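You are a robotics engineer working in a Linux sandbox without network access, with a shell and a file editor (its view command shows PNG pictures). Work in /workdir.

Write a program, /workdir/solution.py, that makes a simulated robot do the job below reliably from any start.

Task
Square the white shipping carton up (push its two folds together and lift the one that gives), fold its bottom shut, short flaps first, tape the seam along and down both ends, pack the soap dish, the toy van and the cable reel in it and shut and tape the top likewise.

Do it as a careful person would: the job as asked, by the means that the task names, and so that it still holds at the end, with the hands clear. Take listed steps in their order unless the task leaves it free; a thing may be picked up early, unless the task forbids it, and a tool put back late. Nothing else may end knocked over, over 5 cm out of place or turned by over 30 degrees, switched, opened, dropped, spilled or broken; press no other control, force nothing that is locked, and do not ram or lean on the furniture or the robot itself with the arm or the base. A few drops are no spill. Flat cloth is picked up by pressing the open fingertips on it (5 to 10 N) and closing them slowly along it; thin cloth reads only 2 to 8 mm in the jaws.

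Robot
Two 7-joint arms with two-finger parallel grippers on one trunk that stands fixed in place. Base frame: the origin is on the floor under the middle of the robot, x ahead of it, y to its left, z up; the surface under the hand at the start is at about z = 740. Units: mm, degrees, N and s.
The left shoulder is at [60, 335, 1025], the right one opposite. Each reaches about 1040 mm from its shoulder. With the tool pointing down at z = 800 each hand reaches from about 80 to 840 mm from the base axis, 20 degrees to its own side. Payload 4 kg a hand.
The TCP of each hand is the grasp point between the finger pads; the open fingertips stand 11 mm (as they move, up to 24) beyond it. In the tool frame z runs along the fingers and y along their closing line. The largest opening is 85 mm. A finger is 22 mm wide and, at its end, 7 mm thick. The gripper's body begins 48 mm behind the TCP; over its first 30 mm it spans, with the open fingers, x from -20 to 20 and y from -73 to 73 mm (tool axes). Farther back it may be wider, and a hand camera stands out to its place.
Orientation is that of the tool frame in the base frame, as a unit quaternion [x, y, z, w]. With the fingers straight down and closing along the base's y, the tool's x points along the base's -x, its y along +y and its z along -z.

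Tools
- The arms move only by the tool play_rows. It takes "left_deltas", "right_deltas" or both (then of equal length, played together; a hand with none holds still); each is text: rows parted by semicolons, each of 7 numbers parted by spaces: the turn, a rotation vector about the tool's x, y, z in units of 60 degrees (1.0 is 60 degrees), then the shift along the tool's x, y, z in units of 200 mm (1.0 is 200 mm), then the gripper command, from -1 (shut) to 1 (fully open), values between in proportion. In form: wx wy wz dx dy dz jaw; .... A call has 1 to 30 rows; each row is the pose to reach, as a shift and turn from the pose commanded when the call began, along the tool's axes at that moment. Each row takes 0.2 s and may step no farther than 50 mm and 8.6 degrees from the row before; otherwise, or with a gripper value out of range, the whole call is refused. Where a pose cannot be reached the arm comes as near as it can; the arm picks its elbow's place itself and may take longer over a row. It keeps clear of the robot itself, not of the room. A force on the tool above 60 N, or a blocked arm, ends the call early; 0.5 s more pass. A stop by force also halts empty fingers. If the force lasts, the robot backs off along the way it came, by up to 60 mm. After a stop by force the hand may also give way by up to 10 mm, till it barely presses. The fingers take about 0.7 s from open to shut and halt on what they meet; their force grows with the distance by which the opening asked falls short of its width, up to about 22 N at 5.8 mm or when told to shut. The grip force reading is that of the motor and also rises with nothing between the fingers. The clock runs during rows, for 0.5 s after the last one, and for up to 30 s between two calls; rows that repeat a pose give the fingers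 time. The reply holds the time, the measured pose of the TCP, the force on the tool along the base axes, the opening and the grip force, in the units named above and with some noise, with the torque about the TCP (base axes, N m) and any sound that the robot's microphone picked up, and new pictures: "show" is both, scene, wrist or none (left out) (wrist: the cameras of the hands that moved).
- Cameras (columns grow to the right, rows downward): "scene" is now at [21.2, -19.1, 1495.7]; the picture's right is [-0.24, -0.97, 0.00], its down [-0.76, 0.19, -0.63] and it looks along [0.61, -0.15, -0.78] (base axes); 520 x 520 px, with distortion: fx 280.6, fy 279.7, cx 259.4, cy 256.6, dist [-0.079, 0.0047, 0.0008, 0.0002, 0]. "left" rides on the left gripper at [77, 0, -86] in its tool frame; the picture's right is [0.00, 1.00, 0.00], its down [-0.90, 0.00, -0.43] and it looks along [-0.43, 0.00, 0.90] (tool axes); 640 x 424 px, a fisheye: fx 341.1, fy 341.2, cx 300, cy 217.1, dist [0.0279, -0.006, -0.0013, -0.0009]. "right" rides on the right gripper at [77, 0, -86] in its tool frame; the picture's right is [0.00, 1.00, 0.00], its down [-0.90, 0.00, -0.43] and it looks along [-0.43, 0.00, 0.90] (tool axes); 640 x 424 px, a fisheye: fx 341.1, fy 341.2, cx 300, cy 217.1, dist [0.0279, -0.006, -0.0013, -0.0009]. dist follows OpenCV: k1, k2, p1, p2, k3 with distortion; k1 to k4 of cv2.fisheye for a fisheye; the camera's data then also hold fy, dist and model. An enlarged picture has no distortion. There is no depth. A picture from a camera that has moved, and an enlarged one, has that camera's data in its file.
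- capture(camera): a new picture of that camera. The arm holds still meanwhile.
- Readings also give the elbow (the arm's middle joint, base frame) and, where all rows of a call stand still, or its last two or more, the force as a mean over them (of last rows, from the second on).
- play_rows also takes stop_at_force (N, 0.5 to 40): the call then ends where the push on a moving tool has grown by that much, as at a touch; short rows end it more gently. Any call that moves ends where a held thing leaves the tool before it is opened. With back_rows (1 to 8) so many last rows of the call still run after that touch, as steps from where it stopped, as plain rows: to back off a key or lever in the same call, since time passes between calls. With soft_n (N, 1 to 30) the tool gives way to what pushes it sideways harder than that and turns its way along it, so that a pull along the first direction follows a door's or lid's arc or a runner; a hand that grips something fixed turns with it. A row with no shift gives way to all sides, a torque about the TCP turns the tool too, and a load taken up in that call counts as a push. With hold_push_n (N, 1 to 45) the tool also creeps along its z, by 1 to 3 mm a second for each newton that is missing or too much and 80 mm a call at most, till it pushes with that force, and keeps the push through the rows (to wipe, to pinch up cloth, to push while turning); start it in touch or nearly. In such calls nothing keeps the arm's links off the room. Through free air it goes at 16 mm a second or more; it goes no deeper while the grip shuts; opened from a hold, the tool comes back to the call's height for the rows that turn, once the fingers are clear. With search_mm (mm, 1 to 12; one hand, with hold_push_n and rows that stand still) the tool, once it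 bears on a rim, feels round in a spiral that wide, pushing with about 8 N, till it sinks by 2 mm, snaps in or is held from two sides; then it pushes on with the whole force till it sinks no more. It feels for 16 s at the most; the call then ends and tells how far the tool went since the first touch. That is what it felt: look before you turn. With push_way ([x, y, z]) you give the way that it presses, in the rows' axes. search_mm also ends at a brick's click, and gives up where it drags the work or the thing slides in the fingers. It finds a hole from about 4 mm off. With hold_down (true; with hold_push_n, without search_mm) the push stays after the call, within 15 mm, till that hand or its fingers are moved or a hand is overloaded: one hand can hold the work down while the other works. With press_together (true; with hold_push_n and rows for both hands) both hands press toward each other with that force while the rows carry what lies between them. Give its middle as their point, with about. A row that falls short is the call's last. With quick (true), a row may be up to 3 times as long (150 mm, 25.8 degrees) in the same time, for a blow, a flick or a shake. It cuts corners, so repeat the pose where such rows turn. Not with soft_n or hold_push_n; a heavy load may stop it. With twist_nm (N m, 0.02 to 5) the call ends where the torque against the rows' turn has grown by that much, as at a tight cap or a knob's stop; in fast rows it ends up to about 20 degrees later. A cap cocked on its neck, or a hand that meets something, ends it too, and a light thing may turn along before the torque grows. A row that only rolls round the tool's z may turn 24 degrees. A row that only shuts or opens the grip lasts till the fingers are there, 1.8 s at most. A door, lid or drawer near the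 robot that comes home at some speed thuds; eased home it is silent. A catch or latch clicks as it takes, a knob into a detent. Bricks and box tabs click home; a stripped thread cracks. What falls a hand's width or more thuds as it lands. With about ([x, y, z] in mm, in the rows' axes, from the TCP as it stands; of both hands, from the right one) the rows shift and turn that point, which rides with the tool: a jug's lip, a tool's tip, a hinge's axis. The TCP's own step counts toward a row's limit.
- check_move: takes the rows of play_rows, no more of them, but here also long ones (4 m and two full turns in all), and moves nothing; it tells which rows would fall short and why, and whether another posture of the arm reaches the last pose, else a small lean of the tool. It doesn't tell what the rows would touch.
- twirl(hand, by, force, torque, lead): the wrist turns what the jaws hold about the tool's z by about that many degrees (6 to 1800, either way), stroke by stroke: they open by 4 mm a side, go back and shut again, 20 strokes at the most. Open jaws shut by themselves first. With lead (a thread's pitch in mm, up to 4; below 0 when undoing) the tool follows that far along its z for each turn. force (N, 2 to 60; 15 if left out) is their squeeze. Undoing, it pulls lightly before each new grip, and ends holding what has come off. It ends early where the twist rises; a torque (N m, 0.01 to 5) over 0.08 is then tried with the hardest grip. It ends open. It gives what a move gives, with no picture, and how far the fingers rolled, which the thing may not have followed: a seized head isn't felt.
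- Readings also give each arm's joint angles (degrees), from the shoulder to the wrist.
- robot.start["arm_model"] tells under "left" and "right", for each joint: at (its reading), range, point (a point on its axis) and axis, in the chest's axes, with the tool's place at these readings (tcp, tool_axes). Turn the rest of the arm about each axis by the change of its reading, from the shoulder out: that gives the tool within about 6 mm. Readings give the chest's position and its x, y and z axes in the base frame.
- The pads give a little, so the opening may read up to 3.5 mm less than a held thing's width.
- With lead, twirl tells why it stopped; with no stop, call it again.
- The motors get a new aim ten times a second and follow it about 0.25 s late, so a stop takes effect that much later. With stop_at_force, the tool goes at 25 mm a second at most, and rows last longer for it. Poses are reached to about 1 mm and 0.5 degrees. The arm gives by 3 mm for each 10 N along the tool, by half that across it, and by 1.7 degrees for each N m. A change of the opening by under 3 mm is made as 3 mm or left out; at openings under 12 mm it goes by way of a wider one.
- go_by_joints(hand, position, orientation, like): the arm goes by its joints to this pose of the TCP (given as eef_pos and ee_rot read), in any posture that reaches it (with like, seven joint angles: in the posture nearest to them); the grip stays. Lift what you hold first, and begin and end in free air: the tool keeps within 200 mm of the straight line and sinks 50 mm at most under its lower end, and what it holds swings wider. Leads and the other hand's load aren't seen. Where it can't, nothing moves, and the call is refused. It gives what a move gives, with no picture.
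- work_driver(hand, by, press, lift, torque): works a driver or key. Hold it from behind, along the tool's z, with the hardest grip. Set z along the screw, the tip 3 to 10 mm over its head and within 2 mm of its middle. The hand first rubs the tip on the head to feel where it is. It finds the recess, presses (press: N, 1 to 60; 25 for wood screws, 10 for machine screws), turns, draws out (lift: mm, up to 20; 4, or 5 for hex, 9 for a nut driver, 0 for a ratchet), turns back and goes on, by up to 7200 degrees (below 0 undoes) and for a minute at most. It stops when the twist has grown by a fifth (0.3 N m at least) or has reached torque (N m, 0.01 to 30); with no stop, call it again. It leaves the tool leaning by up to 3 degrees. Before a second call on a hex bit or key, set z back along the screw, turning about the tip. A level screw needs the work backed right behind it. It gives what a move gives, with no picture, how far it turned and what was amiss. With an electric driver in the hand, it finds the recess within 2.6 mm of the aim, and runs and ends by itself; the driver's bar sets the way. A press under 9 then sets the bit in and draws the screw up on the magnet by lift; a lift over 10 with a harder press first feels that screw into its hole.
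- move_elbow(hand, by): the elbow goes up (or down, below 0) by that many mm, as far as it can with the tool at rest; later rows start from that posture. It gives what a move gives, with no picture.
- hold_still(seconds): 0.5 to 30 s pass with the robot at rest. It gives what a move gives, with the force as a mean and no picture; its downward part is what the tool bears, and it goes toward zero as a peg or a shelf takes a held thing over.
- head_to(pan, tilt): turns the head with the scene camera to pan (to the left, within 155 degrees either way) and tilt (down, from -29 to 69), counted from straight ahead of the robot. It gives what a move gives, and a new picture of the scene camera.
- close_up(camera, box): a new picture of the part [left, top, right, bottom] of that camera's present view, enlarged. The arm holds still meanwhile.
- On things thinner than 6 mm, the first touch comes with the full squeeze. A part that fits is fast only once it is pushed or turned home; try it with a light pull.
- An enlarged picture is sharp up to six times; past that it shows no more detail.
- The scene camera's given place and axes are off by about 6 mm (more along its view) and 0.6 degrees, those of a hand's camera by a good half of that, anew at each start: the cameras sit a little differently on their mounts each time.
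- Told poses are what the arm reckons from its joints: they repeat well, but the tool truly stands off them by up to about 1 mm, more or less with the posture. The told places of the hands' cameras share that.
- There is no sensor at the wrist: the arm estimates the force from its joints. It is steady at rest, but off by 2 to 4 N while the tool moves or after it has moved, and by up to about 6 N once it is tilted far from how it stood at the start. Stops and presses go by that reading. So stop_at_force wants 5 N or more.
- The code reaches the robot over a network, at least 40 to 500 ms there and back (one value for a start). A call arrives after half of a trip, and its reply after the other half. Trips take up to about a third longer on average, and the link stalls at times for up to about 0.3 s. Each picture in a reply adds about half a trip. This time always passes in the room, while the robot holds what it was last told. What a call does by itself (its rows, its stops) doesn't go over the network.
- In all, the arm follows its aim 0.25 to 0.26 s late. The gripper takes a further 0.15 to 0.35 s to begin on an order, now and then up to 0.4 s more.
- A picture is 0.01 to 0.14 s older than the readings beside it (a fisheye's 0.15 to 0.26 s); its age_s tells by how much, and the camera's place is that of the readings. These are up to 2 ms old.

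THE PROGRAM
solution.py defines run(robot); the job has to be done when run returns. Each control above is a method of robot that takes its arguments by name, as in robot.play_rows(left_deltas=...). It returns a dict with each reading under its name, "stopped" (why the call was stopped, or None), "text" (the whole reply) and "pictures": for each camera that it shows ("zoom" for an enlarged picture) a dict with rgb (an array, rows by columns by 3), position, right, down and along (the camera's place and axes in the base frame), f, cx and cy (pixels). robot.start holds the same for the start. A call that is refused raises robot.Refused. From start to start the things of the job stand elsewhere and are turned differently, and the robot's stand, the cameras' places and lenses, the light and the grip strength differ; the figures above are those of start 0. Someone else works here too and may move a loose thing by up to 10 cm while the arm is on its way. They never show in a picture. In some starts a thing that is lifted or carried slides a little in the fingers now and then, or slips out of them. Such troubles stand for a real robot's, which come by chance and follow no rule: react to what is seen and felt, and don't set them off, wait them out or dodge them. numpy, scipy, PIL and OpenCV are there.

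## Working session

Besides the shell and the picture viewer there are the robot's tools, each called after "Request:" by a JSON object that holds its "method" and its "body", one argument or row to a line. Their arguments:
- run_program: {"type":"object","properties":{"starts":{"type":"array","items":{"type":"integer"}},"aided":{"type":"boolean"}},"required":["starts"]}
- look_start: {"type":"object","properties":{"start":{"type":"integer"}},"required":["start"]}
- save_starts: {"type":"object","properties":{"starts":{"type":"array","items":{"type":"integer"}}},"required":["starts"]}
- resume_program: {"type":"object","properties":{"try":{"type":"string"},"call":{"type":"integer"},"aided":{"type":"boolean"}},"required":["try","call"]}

Start 0 reads:
time: 0.0
left_eef_pos: [435.8, 146.2, 1097.9]
left_ee_rot: [-0.001, 1.0, 0.0, 0.0]
left_force: [0.0, 0.0, 0.0]
left_moment: [0.0, 0.0, 0.0]
left_grip_width: 85.0
left_finger_force: 0.1
left_joint angles: [3.3, 17.2, -31.7, 79.2, 9.0, 86.1, 145.5]
left_elbow: [180.8, 329.0, 1428.0]
right_eef_pos: [398.2, -229.5, 1135.1]
right_ee_rot: [-0.001, 1.0, 0.0, 0.001]
right_force: [0.0, 0.0, 0.0]
right_moment: [0.0, 0.0, 0.0]
right_grip_width: 85.0
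right_finger_force: 0.2
right_joint angles: [-42.2, 23.6, -87.7, 83.2, 23.8, 95.2, 137.1]
right_elbow: [172.9, -448.1, 1413.0]
chest position: [0.1, -0.3, 1024.8]
chest axes: [[1.0, 0.0004, 0.0], [-0.0004, 1.0, 0.0], [0.0, 0.0, 1.0]]
head pan, tilt: [-13.9, 51.2]
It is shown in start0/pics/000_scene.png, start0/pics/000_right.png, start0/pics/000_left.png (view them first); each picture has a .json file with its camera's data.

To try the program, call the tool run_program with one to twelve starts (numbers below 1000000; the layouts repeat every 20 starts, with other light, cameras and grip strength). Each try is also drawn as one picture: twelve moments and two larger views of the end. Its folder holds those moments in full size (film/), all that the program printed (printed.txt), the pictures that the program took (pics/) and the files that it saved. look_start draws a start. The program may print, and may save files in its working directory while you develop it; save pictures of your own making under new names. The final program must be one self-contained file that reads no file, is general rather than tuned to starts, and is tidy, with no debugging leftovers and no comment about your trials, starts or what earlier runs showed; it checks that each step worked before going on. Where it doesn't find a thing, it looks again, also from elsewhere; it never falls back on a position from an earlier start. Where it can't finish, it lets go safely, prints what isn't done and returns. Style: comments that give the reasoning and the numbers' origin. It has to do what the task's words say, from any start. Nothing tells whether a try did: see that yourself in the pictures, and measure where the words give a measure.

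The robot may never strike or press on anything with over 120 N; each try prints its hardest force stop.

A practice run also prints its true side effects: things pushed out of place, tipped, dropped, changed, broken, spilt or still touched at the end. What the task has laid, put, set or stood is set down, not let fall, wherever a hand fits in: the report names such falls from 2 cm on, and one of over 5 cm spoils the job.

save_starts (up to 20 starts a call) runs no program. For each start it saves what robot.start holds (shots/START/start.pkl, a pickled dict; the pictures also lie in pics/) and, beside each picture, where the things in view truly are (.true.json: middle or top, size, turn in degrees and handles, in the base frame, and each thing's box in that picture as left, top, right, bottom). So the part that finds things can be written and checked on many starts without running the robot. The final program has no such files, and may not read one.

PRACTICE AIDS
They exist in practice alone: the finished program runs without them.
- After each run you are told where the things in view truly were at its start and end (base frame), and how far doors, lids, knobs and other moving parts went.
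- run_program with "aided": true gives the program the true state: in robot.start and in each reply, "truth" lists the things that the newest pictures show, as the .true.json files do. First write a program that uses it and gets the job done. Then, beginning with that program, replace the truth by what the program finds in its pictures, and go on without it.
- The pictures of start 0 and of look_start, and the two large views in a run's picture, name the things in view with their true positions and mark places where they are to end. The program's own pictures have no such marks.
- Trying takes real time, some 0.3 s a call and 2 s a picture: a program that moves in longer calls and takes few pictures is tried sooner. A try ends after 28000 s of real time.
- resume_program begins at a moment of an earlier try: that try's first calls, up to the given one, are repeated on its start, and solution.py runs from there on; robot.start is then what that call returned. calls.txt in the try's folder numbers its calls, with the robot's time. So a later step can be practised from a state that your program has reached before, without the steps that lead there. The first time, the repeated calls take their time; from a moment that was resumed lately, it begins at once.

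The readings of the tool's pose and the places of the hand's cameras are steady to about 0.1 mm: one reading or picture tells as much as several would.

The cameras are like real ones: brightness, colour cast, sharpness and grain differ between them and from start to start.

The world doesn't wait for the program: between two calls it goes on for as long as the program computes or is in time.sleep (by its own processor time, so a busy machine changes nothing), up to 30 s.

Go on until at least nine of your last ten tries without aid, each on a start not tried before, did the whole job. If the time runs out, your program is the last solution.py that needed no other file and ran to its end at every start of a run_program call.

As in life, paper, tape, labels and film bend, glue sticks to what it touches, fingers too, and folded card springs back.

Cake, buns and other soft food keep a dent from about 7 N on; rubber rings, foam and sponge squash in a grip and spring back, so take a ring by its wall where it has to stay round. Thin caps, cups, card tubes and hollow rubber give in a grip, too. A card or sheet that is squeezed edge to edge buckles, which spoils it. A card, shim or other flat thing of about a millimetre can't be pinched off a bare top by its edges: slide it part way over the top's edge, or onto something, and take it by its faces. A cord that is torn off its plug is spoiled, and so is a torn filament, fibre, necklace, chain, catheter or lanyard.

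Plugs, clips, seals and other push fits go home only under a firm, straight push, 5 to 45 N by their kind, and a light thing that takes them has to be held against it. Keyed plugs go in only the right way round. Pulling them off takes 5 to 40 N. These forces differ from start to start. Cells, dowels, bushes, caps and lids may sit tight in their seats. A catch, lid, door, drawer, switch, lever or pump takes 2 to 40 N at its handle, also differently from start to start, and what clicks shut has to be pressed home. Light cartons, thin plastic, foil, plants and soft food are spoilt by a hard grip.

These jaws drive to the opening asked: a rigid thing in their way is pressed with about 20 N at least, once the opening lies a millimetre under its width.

```bash
cd /workdir; ls -laR . | head -50; nproc; free -g; python3 -c "import numpy, scipy, cv2, PIL; print(numpy.__version__, scipy.__version__, cv2.__version__)"; python3 --version
```

```text
.:
total 16
drwxr-xr-x  4 agent agent 4096 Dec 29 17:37 .
drwxr-xr-x 22 root  root  4096 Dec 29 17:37 ..
drwxr-xr-x  2 agent agent 4096 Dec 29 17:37 pics
drwxr-xr-x  3 agent agent 4096 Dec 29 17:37 start0

./pics:
total 8
drwxr-xr-x 2 agent agent 4096 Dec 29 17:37 .
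drwxr-xr-x 4 agent agent 4096 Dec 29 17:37 ..

./start0:
total 12
drwxr-xr-x 3 agent agent 4096 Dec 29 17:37 .
drwxr-xr-x 4 agent agent 4096 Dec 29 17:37 ..
drwxr-xr-x 2 agent agent 4096 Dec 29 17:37 pics

./start0/pics:
total 1172
drwxr-xr-x 2 agent agent   4096 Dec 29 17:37 .
drwxr-xr-x 3 agent agent   4096 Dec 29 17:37 ..
-rw-r--r-- 1 agent agent    270 Jan  1  1970 000_left.json
-rw-r--r-- 1 agent agent 370244 Jan  1  1970 000_left.png
-rw-r--r-- 1 agent agent    270 Jan  1  1970 000_right.json
-rw-r--r-- 1 agent agent 421376 Jan  1  1970 000_right.png
-rw-r--r-- 1 agent agent    270 Jan  1  1970 000_scene.json
-rw-r--r-- 1 agent agent 384701 Jan  1  1970 000_scene.png
2
               total        used        free      shared  buff/cache   available
Mem:               3           0           3           0           0           3
Swap:              0           0           0
2.3.5 1.16.1 4.12.0
Python 3.13.15
```

View /workdir/start0/pics/000_scene.png

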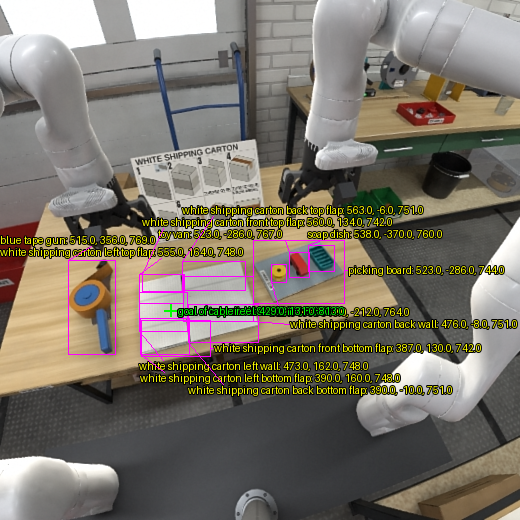

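View /workdir/start0/pics/000_right.png

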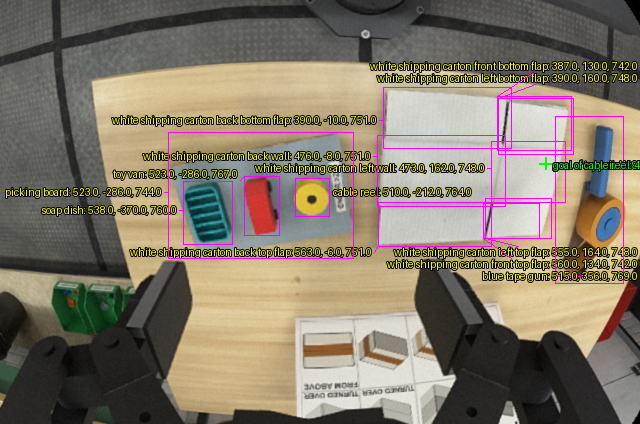

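View /workdir/start0/pics/000_left.png

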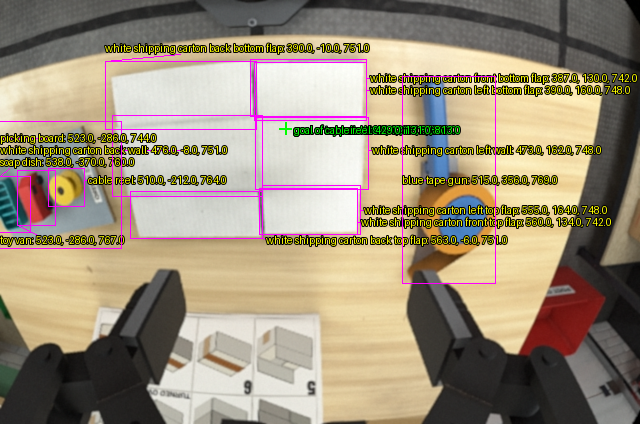

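Request:
{"method": "save_starts", "body": {
  "starts": [0,1,2,3,4,5,6,7,8,9,10,11,12,13,14,15,16,17,18,19]
}}

```text
shots/0: start.pkl, pics/000_scene.true.json, pics/000_right.true.json, pics/000_left.true.json
shots/1: start.pkl, pics/000_scene.true.json, pics/000_right.true.json, pics/000_left.true.json
shots/2: start.pkl, pics/000_scene.true.json, pics/000_right.true.json, pics/000_left.true.json
shots/3: start.pkl, pics/000_scene.true.json, pics/000_right.true.json, pics/000_left.true.json
shots/4: start.pkl, pics/000_scene.true.json, pics/000_right.true.json, pics/000_left.true.json
shots/5: start.pkl, pics/000_scene.true.json, pics/000_right.true.json, pics/000_left.true.json
shots/6: start.pkl, pics/000_scene.true.json, pics/000_right.true.json, pics/000_left.true.json
shots/7: start.pkl, pics/000_scene.true.json, pics/000_right.true.json, pics/000_left.true.json
shots/8: start.pkl, pics/000_scene.true.json, pics/000_right.true.json, pics/000_left.true.json
shots/9: start.pkl, pics/000_scene.true.json, pics/000_right.true.json, pics/000_left.true.json
shots/10: start.pkl, pics/000_scene.true.json, pics/000_right.true.json, pics/000_left.true.json
shots/11: start.pkl, pics/000_scene.true.json, pics/000_right.true.json, pics/000_left.true.json
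shots/12: start.pkl, pics/000_scene.true.json, pics/000_right.true.json, pics/000_left.true.json
shots/13: start.pkl, pics/000_scene.true.json, pics/000_right.true.json, pics/000_left.true.json
shots/14: start.pkl, pics/000_scene.true.json, pics/000_right.true.json, pics/000_left.true.json
shots/15: start.pkl, pics/000_scene.true.json, pics/000_right.true.json, pics/000_left.true.json
shots/16: start.pkl, pics/000_scene.true.json, pics/000_right.true.json, pics/000_left.true.json
shots/17: start.pkl, pics/000_scene.true.json, pics/000_right.true.json, pics/000_left.true.json
shots/18: start.pkl, pics/000_scene.true.json, pics/000_right.true.json, pics/000_left.true.json
shots/19: start.pkl, pics/000_scene.true.json, pics/000_right.true.json, pics/000_left.true.json
```

```bash
cd /workdir; cat start0/pics/*.json; ls shots/0 shots/0/pics; cat shots/0/pics/*scene*.true.json
```

```text
{"position": [359.7, 147.2, 1184.3], "right": [-0.0008, 1.0, 0.0006], "down": [0.9024, 0.0005, 0.4308], "along": [0.4308, 0.0008, -0.9024], "f": 341.1, "cx": 300.0, "cy": 217.1, "fy": 341.2, "dist": [0.0279, -0.006, -0.0013, -0.0009], "model": "fisheye", "age_s": 0.205}{"position": [321.1, -228.3, 1221.8], "right": [-0.0013, 1.0, 0.0005], "down": [0.9016, 0.001, 0.4325], "along": [0.4325, 0.0009, -0.9016], "f": 341.1, "cx": 300.0, "cy": 217.1, "fy": 341.2, "dist": [0.0279, -0.006, -0.0013, -0.0009], "model": "fisheye", "age_s": 0.222}{"position": [21.2, -19.1, 1495.7], "right": [-0.2395, -0.9709, 0.0], "down": [-0.757, 0.1868, -0.6261], "along": [0.6079, -0.15, -0.7797], "f": 280.6, "cx": 259.4, "cy": 256.6, "fy": 279.7, "dist": [-0.079, 0.0047, 0.0008, 0.0002, 0], "model": "radial", "age_s": 0.102}shots/0:
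pics
start.pkl

shots/0/pics:
000_left.json
000_left.png
000_left.true.json
000_right.json
000_right.png
000_right.true.json
000_scene.json
000_scene.png
000_scene.true.json
{"time_s": 0.0, "things": [{"name": "soap dish", "centre": [538.0, -370.0, 760.0], "size": [90.0, 54.0, 22.0], "yaw": -170.0, "tilt": 0, "foot_top_z": [749.0, 771.0], "box": [308, 245, 334, 271]}, {"name": "white shipping carton inside", "top": [429.0, 131.0, 813.0], "size": [188.0, 128.0], "yaw": -89.0}, {"name": "toy van", "centre": [523.0, -286.0, 767.0], "size": [76.0, 39.0, 36.0], "yaw": -170.0, "tilt": 0, "foot_top_z": [749.0, 785.0], "box": [289, 252, 309, 277]}, {"name": "cable reel", "centre": [510.0, -212.0, 764.0], "size": [48.0, 48.0, 30.0], "yaw": -170.0, "tilt": 0, "foot_top_z": [749.0, 779.0], "box": [271, 264, 286, 282]}, {"name": "white shipping carton left wall", "centre": [473.0, 162.0, 748.0], "moves": "turns", "axis": [-1.0, -0.02, 0.0], "pivot": [474.0, 92.0, 749.0], "now": 2.0, "shut_open": [90.0, 0.0], "box": [139, 292, 187, 331]}, {"name": "white shipping carton left bottom flap", "centre": [390.0, 160.0, 748.0], "handles": [[364.0, 137.0, 749.0]], "moves": "turns", "axis": [0.02, -1.0, 0.03], "pivot": [426.0, 161.0, 748.0], "now": 0.0, "shut_open": [90.0, 0.0], "box": [140, 318, 189, 354]}, {"name": "white shipping carton front bottom flap", "centre": [387.0, 130.0, 742.0], "handles": [[359.0, 162.0, 742.0]], "moves": "turns", "axis": [-0.02, 1.0, 0.0], "pivot": [423.0, 131.0, 742.0], "now": 0.0, "shut_open": [90.0, 0.0], "box": [141, 320, 210, 356]}, {"name": "white shipping carton left top flap", "centre": [555.0, 164.0, 748.0], "handles": [[583.0, 164.0, 748.0]], "moves": "turns", "axis": [-0.02, 1.0, -0.03], "pivot": [520.0, 163.0, 748.0], "now": 0.0, "shut_open": [90.0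, 0.0], "box": [139, 274, 183, 303]}, {"name": "white shipping carton front top flap", "centre": [560.0, 134.0, 742.0], "handles": [[587.0, 134.0, 742.0]], "moves": "turns", "axis": [0.02, -1.0, 0.0], "pivot": [524.0, 133.0, 742.0], "now": 0.0, "shut_open": [90.0, 0.0], "box": [142, 274, 184, 291]}, {"name": "white shipping carton back wall", "centre": [476.0, -8.0, 751.0], "moves": "turns", "axis": [-1.0, -0.02, 0.0], "pivot": [479.0, -108.0, 749.0], "now": 178.0, "shut_open": [90.0, 0.0], "box": [183, 276, 253, 321]}, {"name": "white shipping carton back bottom flap", "centre": [390.0, -10.0, 751.0], "handles": [[364.0, -43.0, 751.0]], "moves": "turns", "axis": [0.02, -1.0, 0.0], "pivot": [426.0, -9.0, 751.0], "now": 0.0, "shut_open": [90.0, 0.0], "box": [188, 304, 258, 342]}, {"name": "white shipping carton back top flap", "centre": [563.0, -6.0, 751.0], "handles": [[590.0, -6.0, 751.0]], "moves": "turns", "axis": [-0.02, 1.0, 0.0], "pivot": [527.0, -7.0, 751.0], "now": 0.0, "shut_open": [90.0, 0.0], "box": [182, 261, 245, 290]}, {"name": "blue tape gun", "centre": [515.0, 356.0, 769.0], "size": [307.0, 125.0, 58.0], "yaw": 11.0, "tilt": 0, "foot_top_z": [740.0, 798.0], "handles": [[427.0, 322.0, 769.0]], "box": [68, 260, 115, 354]}, {"name": "picking board", "centre": [523.0, -286.0, 744.0], "size": [160.0, 260.0, 9.0], "yaw": -170.0, "tilt": 0, "foot_top_z": [740.0, 749.0], "box": [253, 240, 344, 303]}]}
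```

```bash
cd /workdir; cat > /tmp/a.py <<'E'
import pickle, json, numpy as np
from PIL import Image
s=pickle.load(open('shots/0/start.pkl','rb'))
for k,v in s.items():
    if k=='pictures':
        for c,p in v.items(): print(c,{a:(b.shape if hasattr(b,'shape') and a=='rgb' else b) for a,b in p.items()})
    else: print(k,v)
ims=[Image.open(f'shots/{i}/pics/000_scene.png').convert('RGB') for i in range(20)]
for j in range(0,20,6):
    W=Image.new('RGB',(520*3,520*2))
    for k,im in enumerate(ims[j:j+6]): W.paste(im,((k%3)*520,(k//3)*520))
    W.save(f'/tmp/m{j//6}.png')
E
python3 /tmp/a.py
```

```text
stopped None
text time: 0.0
left_eef_pos: [435.8, 146.2, 1097.9]
left_ee_rot: [-0.001, 1.0, 0.0, 0.0]
left_force: [0.0, 0.0, 0.0]
left_moment: [0.0, 0.0, 0.0]
left_grip_width: 85.0
left_finger_force: 0.1
left_joint angles: [3.3, 17.2, -31.7, 79.2, 9.0, 86.1, 145.5]
left_elbow: [180.8, 329.0, 1428.0]
right_eef_pos: [398.2, -229.5, 1135.1]
right_ee_rot: [-0.001, 1.0, 0.0, 0.001]
right_force: [0.0, 0.0, 0.0]
right_moment: [0.0, 0.0, 0.0]
right_grip_width: 85.0
right_finger_force: 0.2
right_joint angles: [-42.2, 23.6, -87.7, 83.2, 23.8, 95.2, 137.1]
right_elbow: [172.9, -448.1, 1413.0]
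chest position: [0.1, -0.3, 1024.8]
chest axes: [[1.0, 0.0004, 0.0], [-0.0004, 1.0, 0.0], [0.0, 0.0, 1.0]]
head pan, tilt: [-13.9, 51.2]
time 0.0
left_eef_pos [435.8, 146.2, 1097.9]
left_ee_rot [-0.001, 1.0, 0.0, 0.0]
left_force [0.0, 0.0, 0.0]
left_moment [0.0, 0.0, 0.0]
left_grip_width 85.0
left_finger_force 0.1
left_joint angles [3.3, 17.2, -31.7, 79.2, 9.0, 86.1, 145.5]
left_elbow [180.8, 329.0, 1428.0]
right_eef_pos [398.2, -229.5, 1135.1]
right_ee_rot [-0.001, 1.0, 0.0, 0.001]
right_force [0.0, 0.0, 0.0]
right_moment [0.0, 0.0, 0.0]
right_grip_width 85.0
right_finger_force 0.2
right_joint angles [-42.2, 23.6, -87.7, 83.2, 23.8, 95.2, 137.1]
right_elbow [172.9, -448.1, 1413.0]
chest position [0.1, -0.3, 1024.8]
chest axes [[1.0, 0.0004, 0.0], [-0.0004, 1.0, 0.0], [0.0, 0.0, 1.0]]
head pan, tilt [-13.9, 51.2]
scene {'position': array([  21.2,  -19.1, 1495.7]), 'right': array([-0.2395, -0.9709,  0.    ]), 'down': array([-0.757 ,  0.1868, -0.6261]), 'along': array([ 0.6079, -0.15  , -0.7797]), 'f': 280.6, 'cx': 259.4, 'cy': 256.6, 'fy': 279.7, 'dist': array([-0.079 ,  0.0047,  0.0008,  0.0002,  0.    ]), 'model': 'radial', 'age_s': 0.102, 'rgb': (520, 520, 3)}
right {'position': array([ 321.1, -228.3, 1221.8]), 'right': array([-1.3e-03,  1.0e+00,  5.0e-04]), 'down': array([0.9016, 0.001 , 0.4325]), 'along': array([ 4.325e-01,  9.000e-04, -9.016e-01]), 'f': 341.1, 'cx': 300.0, 'cy': 217.1, 'fy': 341.2, 'dist': array([ 0.0279, -0.006 , -0.0013, -0.0009]), 'model': 'fisheye', 'age_s': 0.222, 'rgb': (424, 640, 3)}
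left {'position': array([ 359.7,  147.2, 1184.3]), 'right': array([-8.e-04,  1.e+00,  6.e-04]), 'down': array([9.024e-01, 5.000e-04, 4.308e-01]), 'along': array([ 4.308e-01,  8.000e-04, -9.024e-01]), 'f': 341.1, 'cx': 300.0, 'cy': 217.1, 'fy': 341.2, 'dist': array([ 0.0279, -0.006 , -0.0013, -0.0009]), 'model': 'fisheye', 'age_s': 0.205, 'rgb': (424, 640, 3)}
arm_model {'left': {'at': [3.31, 17.16, -31.73, 79.21, 8.97, 86.14, 145.47], 'range': [[-175.0, 175.0], [-126.0, 126.0], [-175.0, 175.0], [2.0, 145.0], [-175.0, 175.0], [-117.0, 117.0], [-175.0, 175.0]], 'point': [[60.0, 330.0, -128.4], [60.3, 335.4, 0.0], [122.6, 338.1, 201.0], [181.1, 329.3, 403.0], [348.9, 206.3, 389.9], [436.0, 146.3, 382.8], [435.8, 146.3, 215.3]], 'axis': [[0.0, 0.0, -1.0], [0.0577, 0.9983, 0.0], [0.2945, -0.017, 0.9555], [0.5508, 0.8201, -0.1551], [0.8223, -0.565, -0.0676], [0.5664, 0.8242, 0.0004], [-0.0001, 0.0006, -1.0]], 'slides': [False, False, False, False, False, False, False], 'tcp': [435.8, 146.4, 73.3], 'tool_axes': [[-1.0, -0.0005, 0.0001], [-0.0005, 1.0, 0.0006], [-0.0001, 0.0006, -1.0]]}, 'right': {'at': [-42.15, 23.64, -87.69, 83.18, 23.79, 95.23, 137.07], 'range': [[-175.0, 175.0], [-126.0, 126.0], [-175.0, 175.0], [2.0, 145.0], [-175.0, 175.0], [-117.0, 117.0], [-175.0, 175.0]], 'point': [[60.0, -330.0, -128.4], [56.4, -334.0, 0.0], [114.6, -395.3, 192.7], [173.0, -447.8, 388.0], [320.7, -302.2, 409.9], [397.7, -230.1, 419.7], [397.9, -230.0, 252.3]], 'axis': [[0.0, 0.0, 1.0], [0.6711, 0.7414, 0.0], [-0.2972, 0.2691, -0.9161], [-0.6516, 0.6442, 0.4006], [-0.7283, -0.679, -0.0928], [-0.6818, 0.7315, -0.0011], [-0.002, -0.0004, 1.0]], 'slides': [False, False, False, False, False, False, False], 'tcp': [398.2, -229.9, 110.2], 'tool_axes': [[-1.0, -0.001, -0.002], [-0.001, 1.0, 0.0004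], [0.002, 0.0004, -1.0]]}}
```

View /tmp/m0.png

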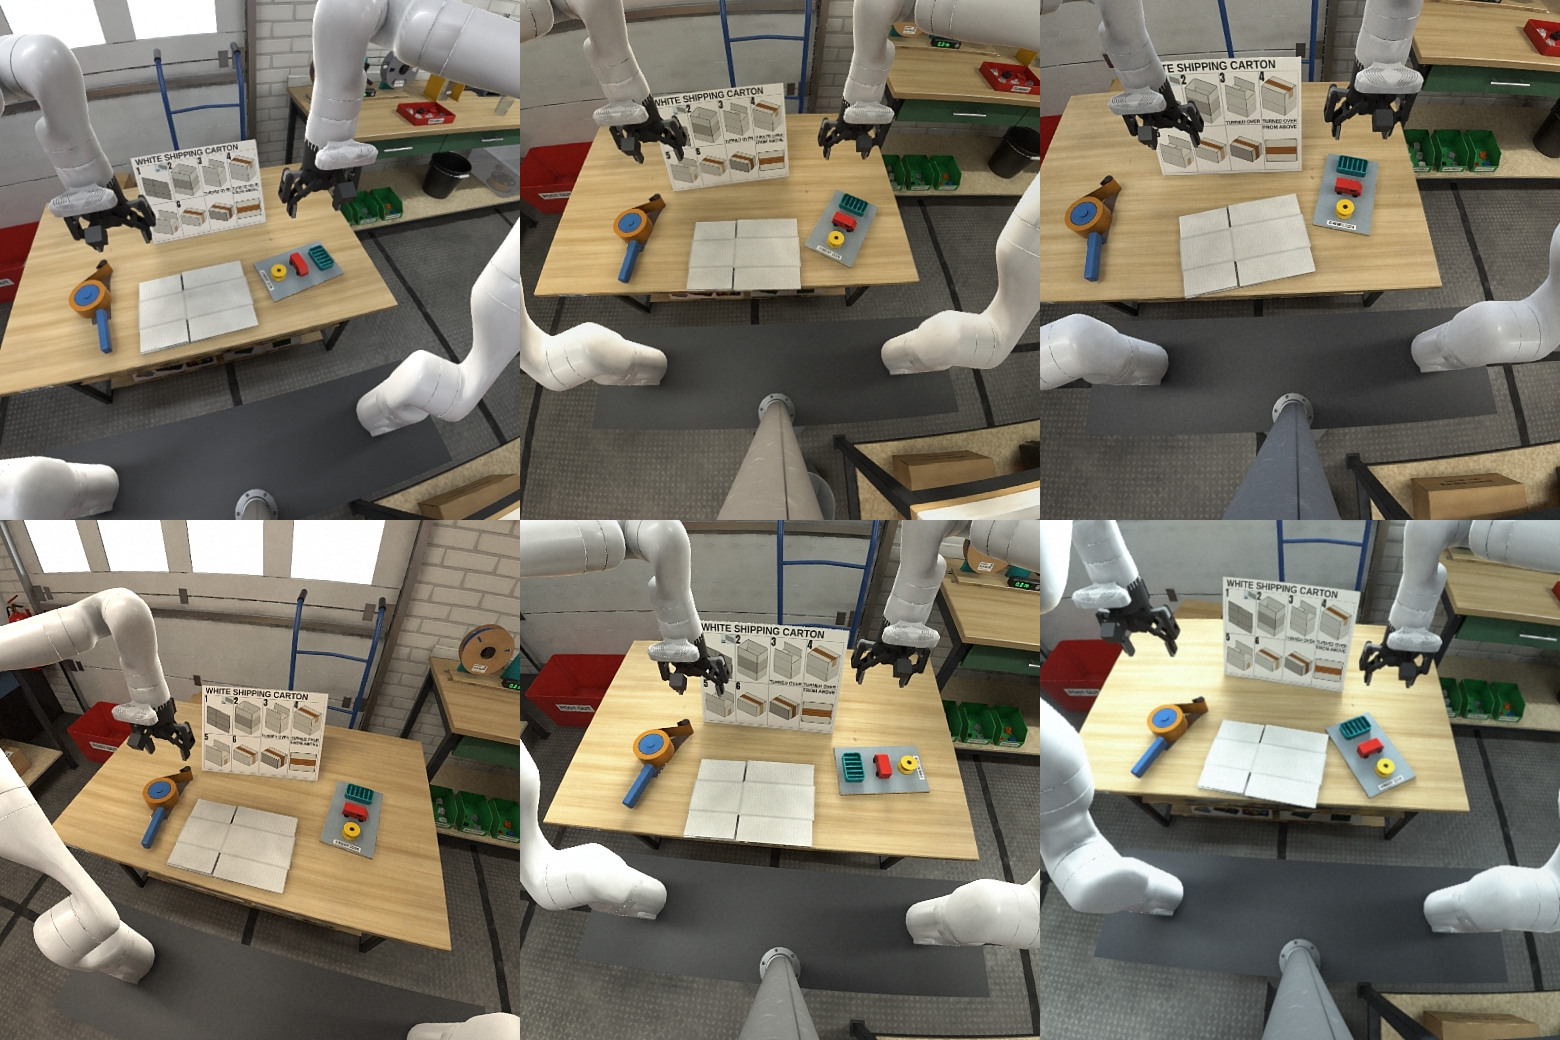

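```bash
cd /workdir; cat > /tmp/a.py <<'E'
import pickle, json, numpy as np
for i in range(20):
    T={}
    for c in ('scene','left','right'):
        for t in json.load(open(f'shots/{i}/pics/000_{c}.true.json'))['things']: T[t['name']]=t
    s=pickle.load(open(f'shots/{i}/start.pkl','rb'))
    g=T['blue tape gun']; b=T['picking board']; ins=T.get('white shipping carton inside')
    print(i,'gun',g['centre'],g['yaw'],g['size'],'board',b['centre'],b['yaw'],'ins',ins['top'],ins['size'],ins['yaw'],'bw',T['white shipping carton back wall']['pivot'],T['white shipping carton back wall']['now'], 'lw',T['white shipping carton left wall']['pivot'])
    print('    ',[(n,T[n]['centre'],T[n]['size'],T[n]['yaw']) for n in ('soap dish','toy van','cable reel')], s['chest position'], s['left_eef_pos'], s['right_eef_pos'])
    print('    ', sorted(set(T)-{'blue tape gun','picking board','soap dish','toy van','cable reel'}) if i<2 else len(T))
E
python3 /tmp/a.py
cat > solution.py <<'E'
import numpy as np
def run(robot):
    r=robot.head_to(pan=0,tilt=45)
    p=r['pictures']['scene']
    def proj(P):
        d=np.array(P)-p['position']
        return p['cx']+p['f']*d@p['right']/(d@p['along']), p['cy']+p['f']*d@p['down']/(d@p['along'])
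    print(r['text'])
    u,v=proj([800,20,860])
    robot.close_up(camera='scene',box=[int(u-90),int(v-90),int(u+90),int(v+90)])
    u,v=proj([515,356,769])
    robot.close_up(camera='scene',box=[int(u-65),int(v-65),int(u+65),int(v+65)])
    u,v=proj([475,60,749])
    robot.close_up(camera='scene',box=[int(u-75),int(v-75),int(u+75),int(v+75)])
    robot.close_up(camera='left',box=[360,70,560,290])
    print([m for m in dir(robot) if not m.startswith('_')])
E
```

```text
0 gun [515.0, 356.0, 769.0] 11.0 [307.0, 125.0, 58.0] board [523.0, -286.0, 744.0] -170.0 ins [429.0, 131.0, 813.0] [188.0, 128.0] -89.0 bw [479.0, -108.0, 749.0] 178.0 lw [474.0, 92.0, 749.0]
     [('soap dish', [538.0, -370.0, 760.0], [90.0, 54.0, 22.0], -170.0), ('toy van', [523.0, -286.0, 767.0], [76.0, 39.0, 36.0], -170.0), ('cable reel', [510.0, -212.0, 764.0], [48.0, 48.0, 30.0], -170.0)] [0.1, -0.3, 1024.8] [435.8, 146.2, 1097.9] [398.2, -229.5, 1135.1]
     ['white shipping carton back bottom flap', 'white shipping carton back top flap', 'white shipping carton back wall', 'white shipping carton front bottom flap', 'white shipping carton front top flap', 'white shipping carton inside', 'white shipping carton left bottom flap', 'white shipping carton left top flap', 'white shipping carton left wall']
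1 gun [447.0, 438.0, 769.0] -6.0 [307.0, 125.0, 58.0] board [473.0, -240.0, 744.0] -121.0 ins [341.0, 153.0, 813.0] [188.0, 128.0] -91.0 bw [380.0, -88.0, 749.0] 178.0 lw [385.0, 112.0, 749.0]
     [('soap dish', [546.0, -284.0, 760.0], [90.0, 54.0, 22.0], -121.0), ('toy van', [473.0, -240.0, 767.0], [76.0, 39.0, 36.0], -121.0), ('cable reel', [409.0, -201.0, 764.0], [48.0, 48.0, 30.0], -121.0)] [0.2, 0.2, 1024.8] [485.1, 245.2, 1051.0] [508.4, -192.2, 1018.4]
     ['carton leaflet', 'white shipping carton back top flap', 'white shipping carton back wall', 'white shipping carton front bottom flap', 'white shipping carton front top flap', 'white shipping carton inside', 'white shipping carton left bottom flap', 'white shipping carton left top flap', 'white shipping carton left wall', 'white shipping carton right top flap', 'white shipping carton right wall']Traceback (most recent call last):
  File "/tmp/a.py", line 7, in <module>
    g=T['blue tape gun']; b=T['picking board']; ins=T.get('white shipping carton inside')
      ~^^^^^^^^^^^^^^^^^
KeyError: 'blue tape gun'
```

Request:
{"method": "run_program", "body": {
  "starts": [4],
  "aided": true
}}

```text
start 4: the program ran to its end; ended at 4 s after 5 calls; force stops 0; side effects: none; picture: runs/002_start4/film.png
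truly, at the start (base frame, mm): soap dish middle [461.0, -168.0, 760.0], turned 7.0 degrees; white shipping carton inside top [296.0, 180.0, 813.0], turned -90.0 degrees; toy van middle [470.0, -252.0, 767.0], turned 7.0 degrees; cable reel middle [479.0, -327.0, 764.0], turned 7.0 degrees; white shipping carton left top flap middle [423.0, 211.0, 748.0], turned to 0.0 degrees (shut 90.0, open 0.0); white shipping carton front top flap middle [427.0, 181.0, 742.0], turned to 0.0 degrees (shut 90.0, open 0.0); white shipping carton left wall middle [341.0, 211.0, 748.0], turned to 2.0 degrees (shut 90.0, open 0.0); carton leaflet middle [692.0, 93.0, 873.0], turned -92.0 degrees; blue tape gun middle [434.0, 423.0, 769.0], turned -14.0 degrees; picking board middle [470.0, -252.0, 744.0], turned 7.0 degrees; white shipping carton back top flap middle [428.0, 41.0, 751.0], turned to 0.0 degrees (shut 90.0, open 0.0); white shipping carton right top flap middle [425.0, 11.0, 744.0], turned to -0.0 degrees (shut 90.0, open 0.0); white shipping carton left bottom flap middle [258.0, 210.0, 748.0], turned to 0.0 degrees (shut 90.0, open 0.0); white shipping carton back wall middle [342.0, 41.0, 751.0], turned to 178.0 degrees (shut 90.0, open 0.0); white shipping carton front bottom flap middle [255.0, 180.0, 742.0], turned to 0.0 degrees (shut 90.0, open 0.0); white shipping carton right wall middle [342.0, 10.0, 744.0], turned to 2.0 degrees (shut 90.0, open 0.0)
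truly, at the end (base frame, mm): soap dish middle [461.0, -168.0, 760.0], turned 7.0 degrees; white shipping carton inside top [296.0, 180.0, 813.0], turned -90.0 degrees; toy van middle [470.0, -252.0, 767.0], turned 7.0 degrees; cable reel middle [479.0, -327.0, 764.0], turned 7.0 degrees; white shipping carton left top flap middle [423.0, 211.0, 748.0], turned to 0.0 degrees (shut 90.0, open 0.0); white shipping carton front top flap middle [427.0, 181.0, 742.0], turned to 0.0 degrees (shut 90.0, open 0.0); white shipping carton left wall middle [341.0, 211.0, 748.0], turned to 2.0 degrees (shut 90.0, open 0.0); carton leaflet middle [692.0, 93.0, 873.0], turned -92.0 degrees; blue tape gun middle [434.0, 423.0, 769.0], turned -14.0 degrees; picking board middle [470.0, -252.0, 744.0], turned 7.0 degrees; white shipping carton back top flap middle [428.0, 41.0, 751.0], turned to 0.0 degrees (shut 90.0, open 0.0); white shipping carton right top flap middle [425.0, 11.0, 744.0], turned to -0.0 degrees (shut 90.0, open 0.0); white shipping carton left bottom flap middle [258.0, 210.0, 748.0], turned to 0.0 degrees (shut 90.0, open 0.0); white shipping carton back wall middle [342.0, 41.0, 751.0], turned to 178.0 degrees (shut 90.0, open 0.0); white shipping carton front bottom flap middle [255.0, 180.0, 742.0], turned to 0.0 degrees (shut 90.0, open 0.0); white shipping carton right wall middle [342.0, 10.0, 744.0], turned to 2.0 degrees (shut 90.0, open 0.0)
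truly, parts that move: white shipping carton left top flap turns from 90 (shut) to 0 (open) degrees: 0 at the start, 0 to 0 on the way, 0 at the end; white shipping carton front top flap turns from 90 (shut) to 0 (open) degrees: 0 at the start, 0 to 0 on the way, 0 at the end; white shipping carton left wall turns from 90 (shut) to 0 (open) degrees: 2 at the start, 2 to 2 on the way, 2 at the end; white shipping carton back top flap turns from 90 (shut) to 0 (open) degrees: 0 at the start, 0 to 0 on the way, 0 at the end; white shipping carton right top flap turns from 90 (shut) to 0 (open) degrees: -0 at the start, -0 to -0 on the way, -0 at the end; white shipping carton left bottom flap turns from 90 (shut) to 0 (open) degrees: 0 at the start, 0 to 0 on the way, 0 at the end; white shipping carton back wall turns from 90 (shut) to 0 (open) degrees: 178 at the start, 178 to 178 on the way, 178 at the end; white shipping carton front bottom flap turns from 90 (shut) to 0 (open) degrees: 0 at the start, 0 to 0 on the way, 0 at the end
time: 1.4
left_eef_pos: [491.9, 230.7, 1000.3]
left_ee_rot: [0.0, 1.0, 0.0, 0.0]
left_force: [-0.2, -0.2, 0.2]
left_moment: [0.02, -0.03, -0.02]
left_grip_width: 85.3
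left_finger_force: 0.0
left_joint angles: [-19.7, 28.8, -50.5, 88.4, 22.8, 73.7, 146.2]
left_elbow: [244.1, 404.1, 1396.1]
right_eef_pos: [515.0, -172.3, 1040.4]
right_ee_rot: [-0.001, 1.0, 0.0, 0.0]
right_force: [0.3, 0.3, -0.2]
right_moment: [-0.02, 0.04, 0.05]
right_grip_width: 85.3
right_finger_force: 0.1
right_joint angles: [-7.9, 31.3, -46.9, 75.3, 22.5, 82.9, 142.6]
right_elbow: [271.1, -367.0, 1387.0]
chest position: [-0.1, -0.1, 1024.9]
chest axes: [[1.0, 0.0, 0.0], [0.0, 1.0, 0.0], [0.0, 0.0, 1.0]]
head pan, tilt: [0.0, 45.0]
['Refused', 'start']
```

```bash
cd /workdir; ls -R runs/002_start4; cat runs/002_start4/calls.txt; cat > /tmp/a.py <<'E'
import pickle, json, numpy as np
for i in range(20):
    T={}
    for c in ('scene','left','right'):
        for t in json.load(open(f'shots/{i}/pics/000_{c}.true.json'))['things']: T[t['name']]=t
    s=pickle.load(open(f'shots/{i}/start.pkl','rb'))
    def f(n,*k):
        return [T[n].get(x) for x in k] if n in T else None
    print(i,'gun',f('blue tape gun','centre','yaw'),'board',f('picking board','centre','yaw'),'ins',f('white shipping carton inside','top','size','yaw'),'leaf',f('carton leaflet','centre','yaw','size'))
    print('    ',[f(n,'centre','size') for n in ('soap dish','toy van','cable reel')], s['left_eef_pos'], s['right_eef_pos'])
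i=1
for c in ('scene','left','right'):
    for t in json.load(open(f'shots/{i}/pics/000_{c}.true.json'))['things']: T[t['name']]=t
T={}
for c in ('scene','left','right'):
    for t in json.load(open(f'shots/4/pics/000_{c}.true.json'))['things']: T[t['name']]=t
for t in T.values():
    t.pop('box',None); print(t)
E
python3 /tmp/a.py
```

```text
runs/002_start4:
calls.txt
film
film.png
pics
printed.txt
solution.py

runs/002_start4/film:
00_0s.png
01_0s.png
02_0s.png
03_1s.png
04_1s.png
05_1s.png
06_1s.png
07_1s.png
08_1s.png
09_4s.png
10_4s.png
11_4s.png

runs/002_start4/pics:
000_left.json
000_left.png
000_right.json
000_right.png
000_scene.json
000_scene.png
001_scene.json
001_scene.png
002_zoom.json
002_zoom.png
003_zoom.json
003_zoom.png
004_zoom.json
004_zoom.png
005_zoom.json
005_zoom.png
1 1.4 s head_to
2 1.9 s close_up
3 2.5 s close_up
4 3.0 s close_up
5 3.5 s close_up
0 gun [[515.0, 356.0, 769.0], 11.0] board [[523.0, -286.0, 744.0], -170.0] ins [[429.0, 131.0, 813.0], [188.0, 128.0], -89.0] leaf None
     [[[538.0, -370.0, 760.0], [90.0, 54.0, 22.0]], [[523.0, -286.0, 767.0], [76.0, 39.0, 36.0]], [[510.0, -212.0, 764.0], [48.0, 48.0, 30.0]]] [435.8, 146.2, 1097.9] [398.2, -229.5, 1135.1]
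1 gun [[447.0, 438.0, 769.0], -6.0] board [[473.0, -240.0, 744.0], -121.0] ins [[341.0, 153.0, 813.0], [188.0, 128.0], -91.0] leaf [[765.0, 146.0, 873.0], -83.0, [420.0, 193.0, 265.0]]
     [[[546.0, -284.0, 760.0], [90.0, 54.0, 22.0]], [[473.0, -240.0, 767.0], [76.0, 39.0, 36.0]], [[409.0, -201.0, 764.0], [48.0, 48.0, 30.0]]] [485.1, 245.2, 1051.0] [508.4, -192.2, 1018.4]
2 gun None board [[517.0, -181.0, 744.0], -105.0] ins [[307.0, 175.0, 813.0], [188.0, 128.0], -80.0] leaf [[696.0, 157.0, 873.0], -90.0, [420.0, 193.0, 265.0]]
     [[[599.0, -202.0, 760.0], [90.0, 54.0, 22.0]], [[517.0, -181.0, 767.0], [76.0, 39.0, 36.0]], [[445.0, -162.0, 764.0], [48.0, 48.0, 30.0]]] [491.7, 232.5, 986.7] [434.1, -150.0, 1053.3]
3 gun [[471.0, 474.0, 769.0], 6.0] board None ins [[376.0, 271.0, 813.0], [188.0, 128.0], -89.0] leaf None
     [[[691.0, -145.0, 760.0], [90.0, 54.0, 22.0]], [[607.0, -135.0, 767.0], [76.0, 39.0, 36.0]], [[533.0, -126.0, 764.0], [48.0, 48.0, 30.0]]] [453.5, 364.2, 1038.4] [475.5, -561.5, 1016.9]
4 gun [[434.0, 423.0, 769.0], -14.0] board [[470.0, -252.0, 744.0], 7.0] ins [[296.0, 180.0, 813.0], [188.0, 128.0], -90.0] leaf [[692.0, 93.0, 873.0], -92.0, [420.0, 193.0, 265.0]]
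     [[[461.0, -168.0, 760.0], [90.0, 54.0, 22.0]], [[470.0, -252.0, 767.0], [76.0, 39.0, 36.0]], [[479.0, -327.0, 764.0], [48.0, 48.0, 30.0]]] [491.9, 230.7, 1000.3] [515.0, -172.3, 1040.4]
5 gun [[508.0, 445.0, 769.0], -21.0] board [[492.0, -175.0, 744.0], -61.0] ins [[409.0, 204.0, 813.0], [188.0, 128.0], -98.0] leaf None
     [[[567.0, -134.0, 760.0], [90.0, 54.0, 22.0]], [[492.0, -175.0, 767.0], [76.0, 39.0, 36.0]], [[426.0, -211.0, 764.0], [48.0, 48.0, 30.0]]] [498.2, 344.0, 1078.5] [517.7, -166.1, 1002.1]
6 gun None board [[440.0, -359.0, 744.0], 177.0] ins [[295.0, 20.0, 813.0], [188.0, 128.0], -93.0] leaf None
     [[[435.0, -443.0, 760.0], [90.0, 54.0, 22.0]], [[440.0, -359.0, 767.0], [76.0, 39.0, 36.0]], [[445.0, -284.0, 764.0], [48.0, 48.0, 30.0]]] [375.5, 21.2, 1015.5] [498.3, -368.3, 1046.7]
7 gun [[492.0, 495.0, 769.0], 9.0] board None ins [[370.0, 229.0, 813.0], [188.0, 128.0], -97.0] leaf [[729.0, 163.0, 873.0], -89.0, [420.0, 193.0, 265.0]]
     [[[660.0, -284.0, 760.0], [90.0, 54.0, 22.0]], [[588.0, -240.0, 767.0], [76.0, 39.0, 36.0]], [[524.0, -200.0, 764.0], [48.0, 48.0, 30.0]]] [490.5, 234.3, 991.6] [449.4, -97.5, 1038.5]
8 gun [[490.0, 360.0, 769.0], 0.0] board [[416.0, -326.0, 744.0], -170.0] ins [[395.0, 110.0, 813.0], [188.0, 128.0], -90.0] leaf [[750.0, 50.0, 873.0], -90.0, [420.0, 193.0, 265.0]]
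     [[[431.0, -410.0, 760.0], [90.0, 54.0, 22.0]], [[416.0, -326.0, 767.0], [76.0, 39.0, 36.0]], [[402.0, -252.0, 764.0], [48.0, 48.0, 30.0]]] [431.0, 160.2, 1058.8] [404.3, -219.3, 1109.0]
9 gun [[474.0, 425.0, 769.0], -3.0] board [[572.0, -276.0, 744.0], 10.0] ins [[342.0, 162.0, 813.0], [188.0, 128.0], -79.0] leaf None
     [[[558.0, -192.0, 760.0], [90.0, 54.0, 22.0]], [[572.0, -276.0, 767.0], [76.0, 39.0, 36.0]], [[585.0, -350.0, 764.0], [48.0, 48.0, 30.0]]] [481.6, 252.0, 1022.6] [505.6, -199.4, 1020.3]
10 gun [[456.0, 313.0, 769.0], -23.0] board [[553.0, -350.0, 744.0], 70.0] ins [[370.0, 29.0, 813.0], [188.0, 128.0], -88.0] leaf [[786.0, 23.0, 873.0], -89.0, [420.0, 193.0, 265.0]]
     [[[473.0, -321.0, 760.0], [90.0, 54.0, 22.0]], [[553.0, -350.0, 767.0], [76.0, 39.0, 36.0]], [[624.0, -375.0, 764.0], [48.0, 48.0, 30.0]]] [537.4, 80.2, 986.6] [462.9, -285.9, 1020.1]
11 gun [[444.0, 493.0, 769.0], 4.0] board [[512.0, -199.0, 744.0], -80.0] ins [[372.0, 250.0, 813.0], [188.0, 128.0], -104.0] leaf None
     [[[596.0, -184.0, 760.0], [90.0, 54.0, 22.0]], [[512.0, -199.0, 767.0], [76.0, 39.0, 36.0]], [[438.0, -211.0, 764.0], [48.0, 48.0, 30.0]]] [489.8, 395.2, 1006.8] [522.1, -151.4, 983.4]
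12 gun [[417.0, 470.0, 769.0], 5.0] board [[420.0, -180.0, 744.0], -8.0] ins [[326.0, 272.0, 813.0], [188.0, 128.0], -97.0] leaf [[712.0, 254.0, 873.0], -91.0, [420.0, 193.0, 265.0]]
     [[[433.0, -96.0, 760.0], [90.0, 54.0, 22.0]], [[420.0, -180.0, 767.0], [76.0, 39.0, 36.0]], [[410.0, -254.0, 764.0], [48.0, 48.0, 30.0]]] [488.3, 449.3, 1025.0] [451.8, -84.5, 1074.4]
13 gun None board [[550.0, -333.0, 744.0], 39.0] ins [[395.0, 110.0, 813.0], [188.0, 128.0], -90.0] leaf None
     [[[497.0, -267.0, 760.0], [90.0, 54.0, 22.0]], [[550.0, -333.0, 767.0], [76.0, 39.0, 36.0]], [[597.0, -392.0, 764.0], [48.0, 48.0, 30.0]]] [443.6, 121.4, 1114.8] [480.3, -254.3, 1031.1]
14 gun [[440.0, 551.0, 769.0], 16.0] board [[462.0, -183.0, 744.0], -37.0] ins [[320.0, 275.0, 813.0], [188.0, 128.0], -85.0] leaf [[721.0, 148.0, 873.0], -90.0, [420.0, 193.0, 265.0]]
     [[[513.0, -115.0, 760.0], [90.0, 54.0, 22.0]], [[462.0, -183.0, 767.0], [76.0, 39.0, 36.0]], [[417.0, -243.0, 764.0], [48.0, 48.0, 30.0]]] [471.4, 413.5, 1044.7] [448.0, -104.9, 1081.5]
15 gun [[505.0, 405.0, 769.0], 12.0] board [[489.0, -314.0, 744.0], 3.0] ins [[384.0, 131.0, 813.0], [188.0, 128.0], -89.0] leaf [[800.0, 12.0, 873.0], -98.0, [420.0, 193.0, 265.0]]
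     [[[484.0, -229.0, 760.0], [90.0, 54.0, 22.0]], [[489.0, -314.0, 767.0], [76.0, 39.0, 36.0]], [[493.0, -389.0, 764.0], [48.0, 48.0, 30.0]]] [509.6, 188.6, 1027.5] [402.8, -221.4, 1134.2]
16 gun [[422.0, 373.0, 769.0], -5.0] board [[416.0, -229.0, 744.0], 53.0] ins [[327.0, 172.0, 813.0], [188.0, 128.0], -88.0] leaf [[684.0, 45.0, 873.0], -89.0, [420.0, 193.0, 265.0]]
     [[[348.0, -179.0, 760.0], [90.0, 54.0, 22.0]], [[416.0, -229.0, 767.0], [76.0, 39.0, 36.0]], [[477.0, -274.0, 764.0], [48.0, 48.0, 30.0]]] [490.1, 234.9, 1053.9] [445.6, -114.9, 1115.4]
17 gun [[451.0, 530.0, 769.0], -8.0] board [[482.0, -151.0, 744.0], 6.0] ins [[315.0, 245.0, 813.0], [188.0, 128.0], -90.0] leaf [[708.0, 77.0, 873.0], -92.0, [420.0, 193.0, 265.0]]
     [[[473.0, -66.0, 760.0], [90.0, 54.0, 22.0]], [[482.0, -151.0, 767.0], [76.0, 39.0, 36.0]], [[490.0, -226.0, 764.0], [48.0, 48.0, 30.0]]] [504.2, 397.1, 1048.7] [453.8, -74.5, 1075.0]
18 gun None board [[607.0, -297.0, 744.0], 94.0] ins [[375.0, 133.0, 813.0], [188.0, 128.0], -102.0] leaf [[738.0, 22.0, 873.0], -87.0, [420.0, 193.0, 265.0]]
     [[[522.0, -303.0, 760.0], [90.0, 54.0, 22.0]], [[607.0, -297.0, 767.0], [76.0, 39.0, 36.0]], [[681.0, -292.0, 764.0], [48.0, 48.0, 30.0]]] [441.0, 131.1, 1063.9] [506.4, -197.6, 978.7]
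19 gun None board [[427.0, -305.0, 744.0], -102.0] ins [[324.0, 112.0, 813.0], [188.0, 128.0], -86.0] leaf [[752.0, -8.0, 873.0], -70.0, [420.0, 193.0, 265.0]]
     [[[510.0, -323.0, 760.0], [90.0, 54.0, 22.0]], [[427.0, -305.0, 767.0], [76.0, 39.0, 36.0]], [[353.0, -290.0, 764.0], [48.0, 48.0, 30.0]]] [533.2, 105.8, 984.1] [450.6, -303.8, 1056.9]
{'name': 'soap dish', 'centre': [461.0, -168.0, 760.0], 'size': [90.0, 54.0, 22.0], 'yaw': 7.0, 'tilt': 0, 'foot_top_z': [749.0, 771.0]}
{'name': 'white shipping carton inside', 'top': [296.0, 180.0, 813.0], 'size': [188.0, 128.0], 'yaw': -90.0}
{'name': 'toy van', 'centre': [470.0, -252.0, 767.0], 'size': [76.0, 39.0, 36.0], 'yaw': 7.0, 'tilt': 0, 'foot_top_z': [749.0, 785.0]}
{'name': 'cable reel', 'centre': [479.0, -327.0, 764.0], 'size': [48.0, 48.0, 30.0], 'yaw': 7.0, 'tilt': 0, 'foot_top_z': [749.0, 779.0]}
{'name': 'white shipping carton left top flap', 'centre': [423.0, 211.0, 748.0], 'handles': [[451.0, 211.0, 748.0]], 'moves': 'turns', 'axis': [-0.01, 1.0, -0.03], 'pivot': [388.0, 211.0, 748.0], 'now': 0.0, 'shut_open': [90.0, 0.0]}
{'name': 'white shipping carton front top flap', 'centre': [427.0, 181.0, 742.0], 'handles': [[455.0, 181.0, 742.0]], 'moves': 'turns', 'axis': [0.01, -1.0, 0.0], 'pivot': [392.0, 181.0, 742.0], 'now': 0.0, 'shut_open': [90.0, 0.0]}
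{'name': 'white shipping carton left wall', 'centre': [341.0, 211.0, 748.0], 'moves': 'turns', 'axis': [-1.0, -0.01, 0.0], 'pivot': [341.0, 141.0, 749.0], 'now': 2.0, 'shut_open': [90.0, 0.0]}
{'name': 'carton leaflet', 'centre': [692.0, 93.0, 873.0], 'size': [420.0, 193.0, 265.0], 'yaw': -92.0, 'tilt': 0, 'foot_top_z': [740.0, 1005.0]}
{'name': 'blue tape gun', 'centre': [434.0, 423.0, 769.0], 'size': [307.0, 125.0, 58.0], 'yaw': -14.0, 'tilt': 0, 'foot_top_z': [740.0, 798.0], 'handles': [[339.0, 430.0, 769.0]]}
{'name': 'picking board', 'centre': [470.0, -252.0, 744.0], 'size': [160.0, 260.0, 9.0], 'yaw': 7.0, 'tilt': 0, 'foot_top_z': [740.0, 749.0]}
{'name': 'white shipping carton back top flap', 'centre': [428.0, 41.0, 751.0], 'handles': [[455.0, 41.0, 751.0]], 'moves': 'turns', 'axis': [-0.01, 1.0, 0.0], 'pivot': [393.0, 41.0, 751.0], 'now': 0.0, 'shut_open': [90.0, 0.0]}
{'name': 'white shipping carton right top flap', 'centre': [425.0, 11.0, 744.0], 'handles': [[452.0, 11.0, 744.0]], 'moves': 'turns', 'axis': [0.01, -1.0, 0.03], 'pivot': [389.0, 11.0, 744.0], 'now': -0.0, 'shut_open': [90.0, 0.0]}
{'name': 'white shipping carton left bottom flap', 'centre': [258.0, 210.0, 748.0], 'handles': [[231.0, 188.0, 749.0]], 'moves': 'turns', 'axis': [0.01, -1.0, 0.03], 'pivot': [294.0, 210.0, 748.0], 'now': 0.0, 'shut_open': [90.0, 0.0]}
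{'name': 'white shipping carton back wall', 'centre': [342.0, 41.0, 751.0], 'moves': 'turns', 'axis': [-1.0, -0.01, 0.0], 'pivot': [343.0, -59.0, 749.0], 'now': 178.0, 'shut_open': [90.0, 0.0]}
{'name': 'white shipping carton front bottom flap', 'centre': [255.0, 180.0, 742.0], 'handles': [[227.0, 212.0, 742.0]], 'moves': 'turns', 'axis': [-0.01, 1.0, 0.0], 'pivot': [290.0, 180.0, 742.0], 'now': 0.0, 'shut_open': [90.0, 0.0]}
{'name': 'white shipping carton right wall', 'centre': [342.0, 10.0, 744.0], 'moves': 'turns', 'axis': [-1.0, -0.01, 0.0], 'pivot': [342.0, 81.0, 743.0], 'now': 2.0, 'shut_open': [90.0, 0.0]}
```

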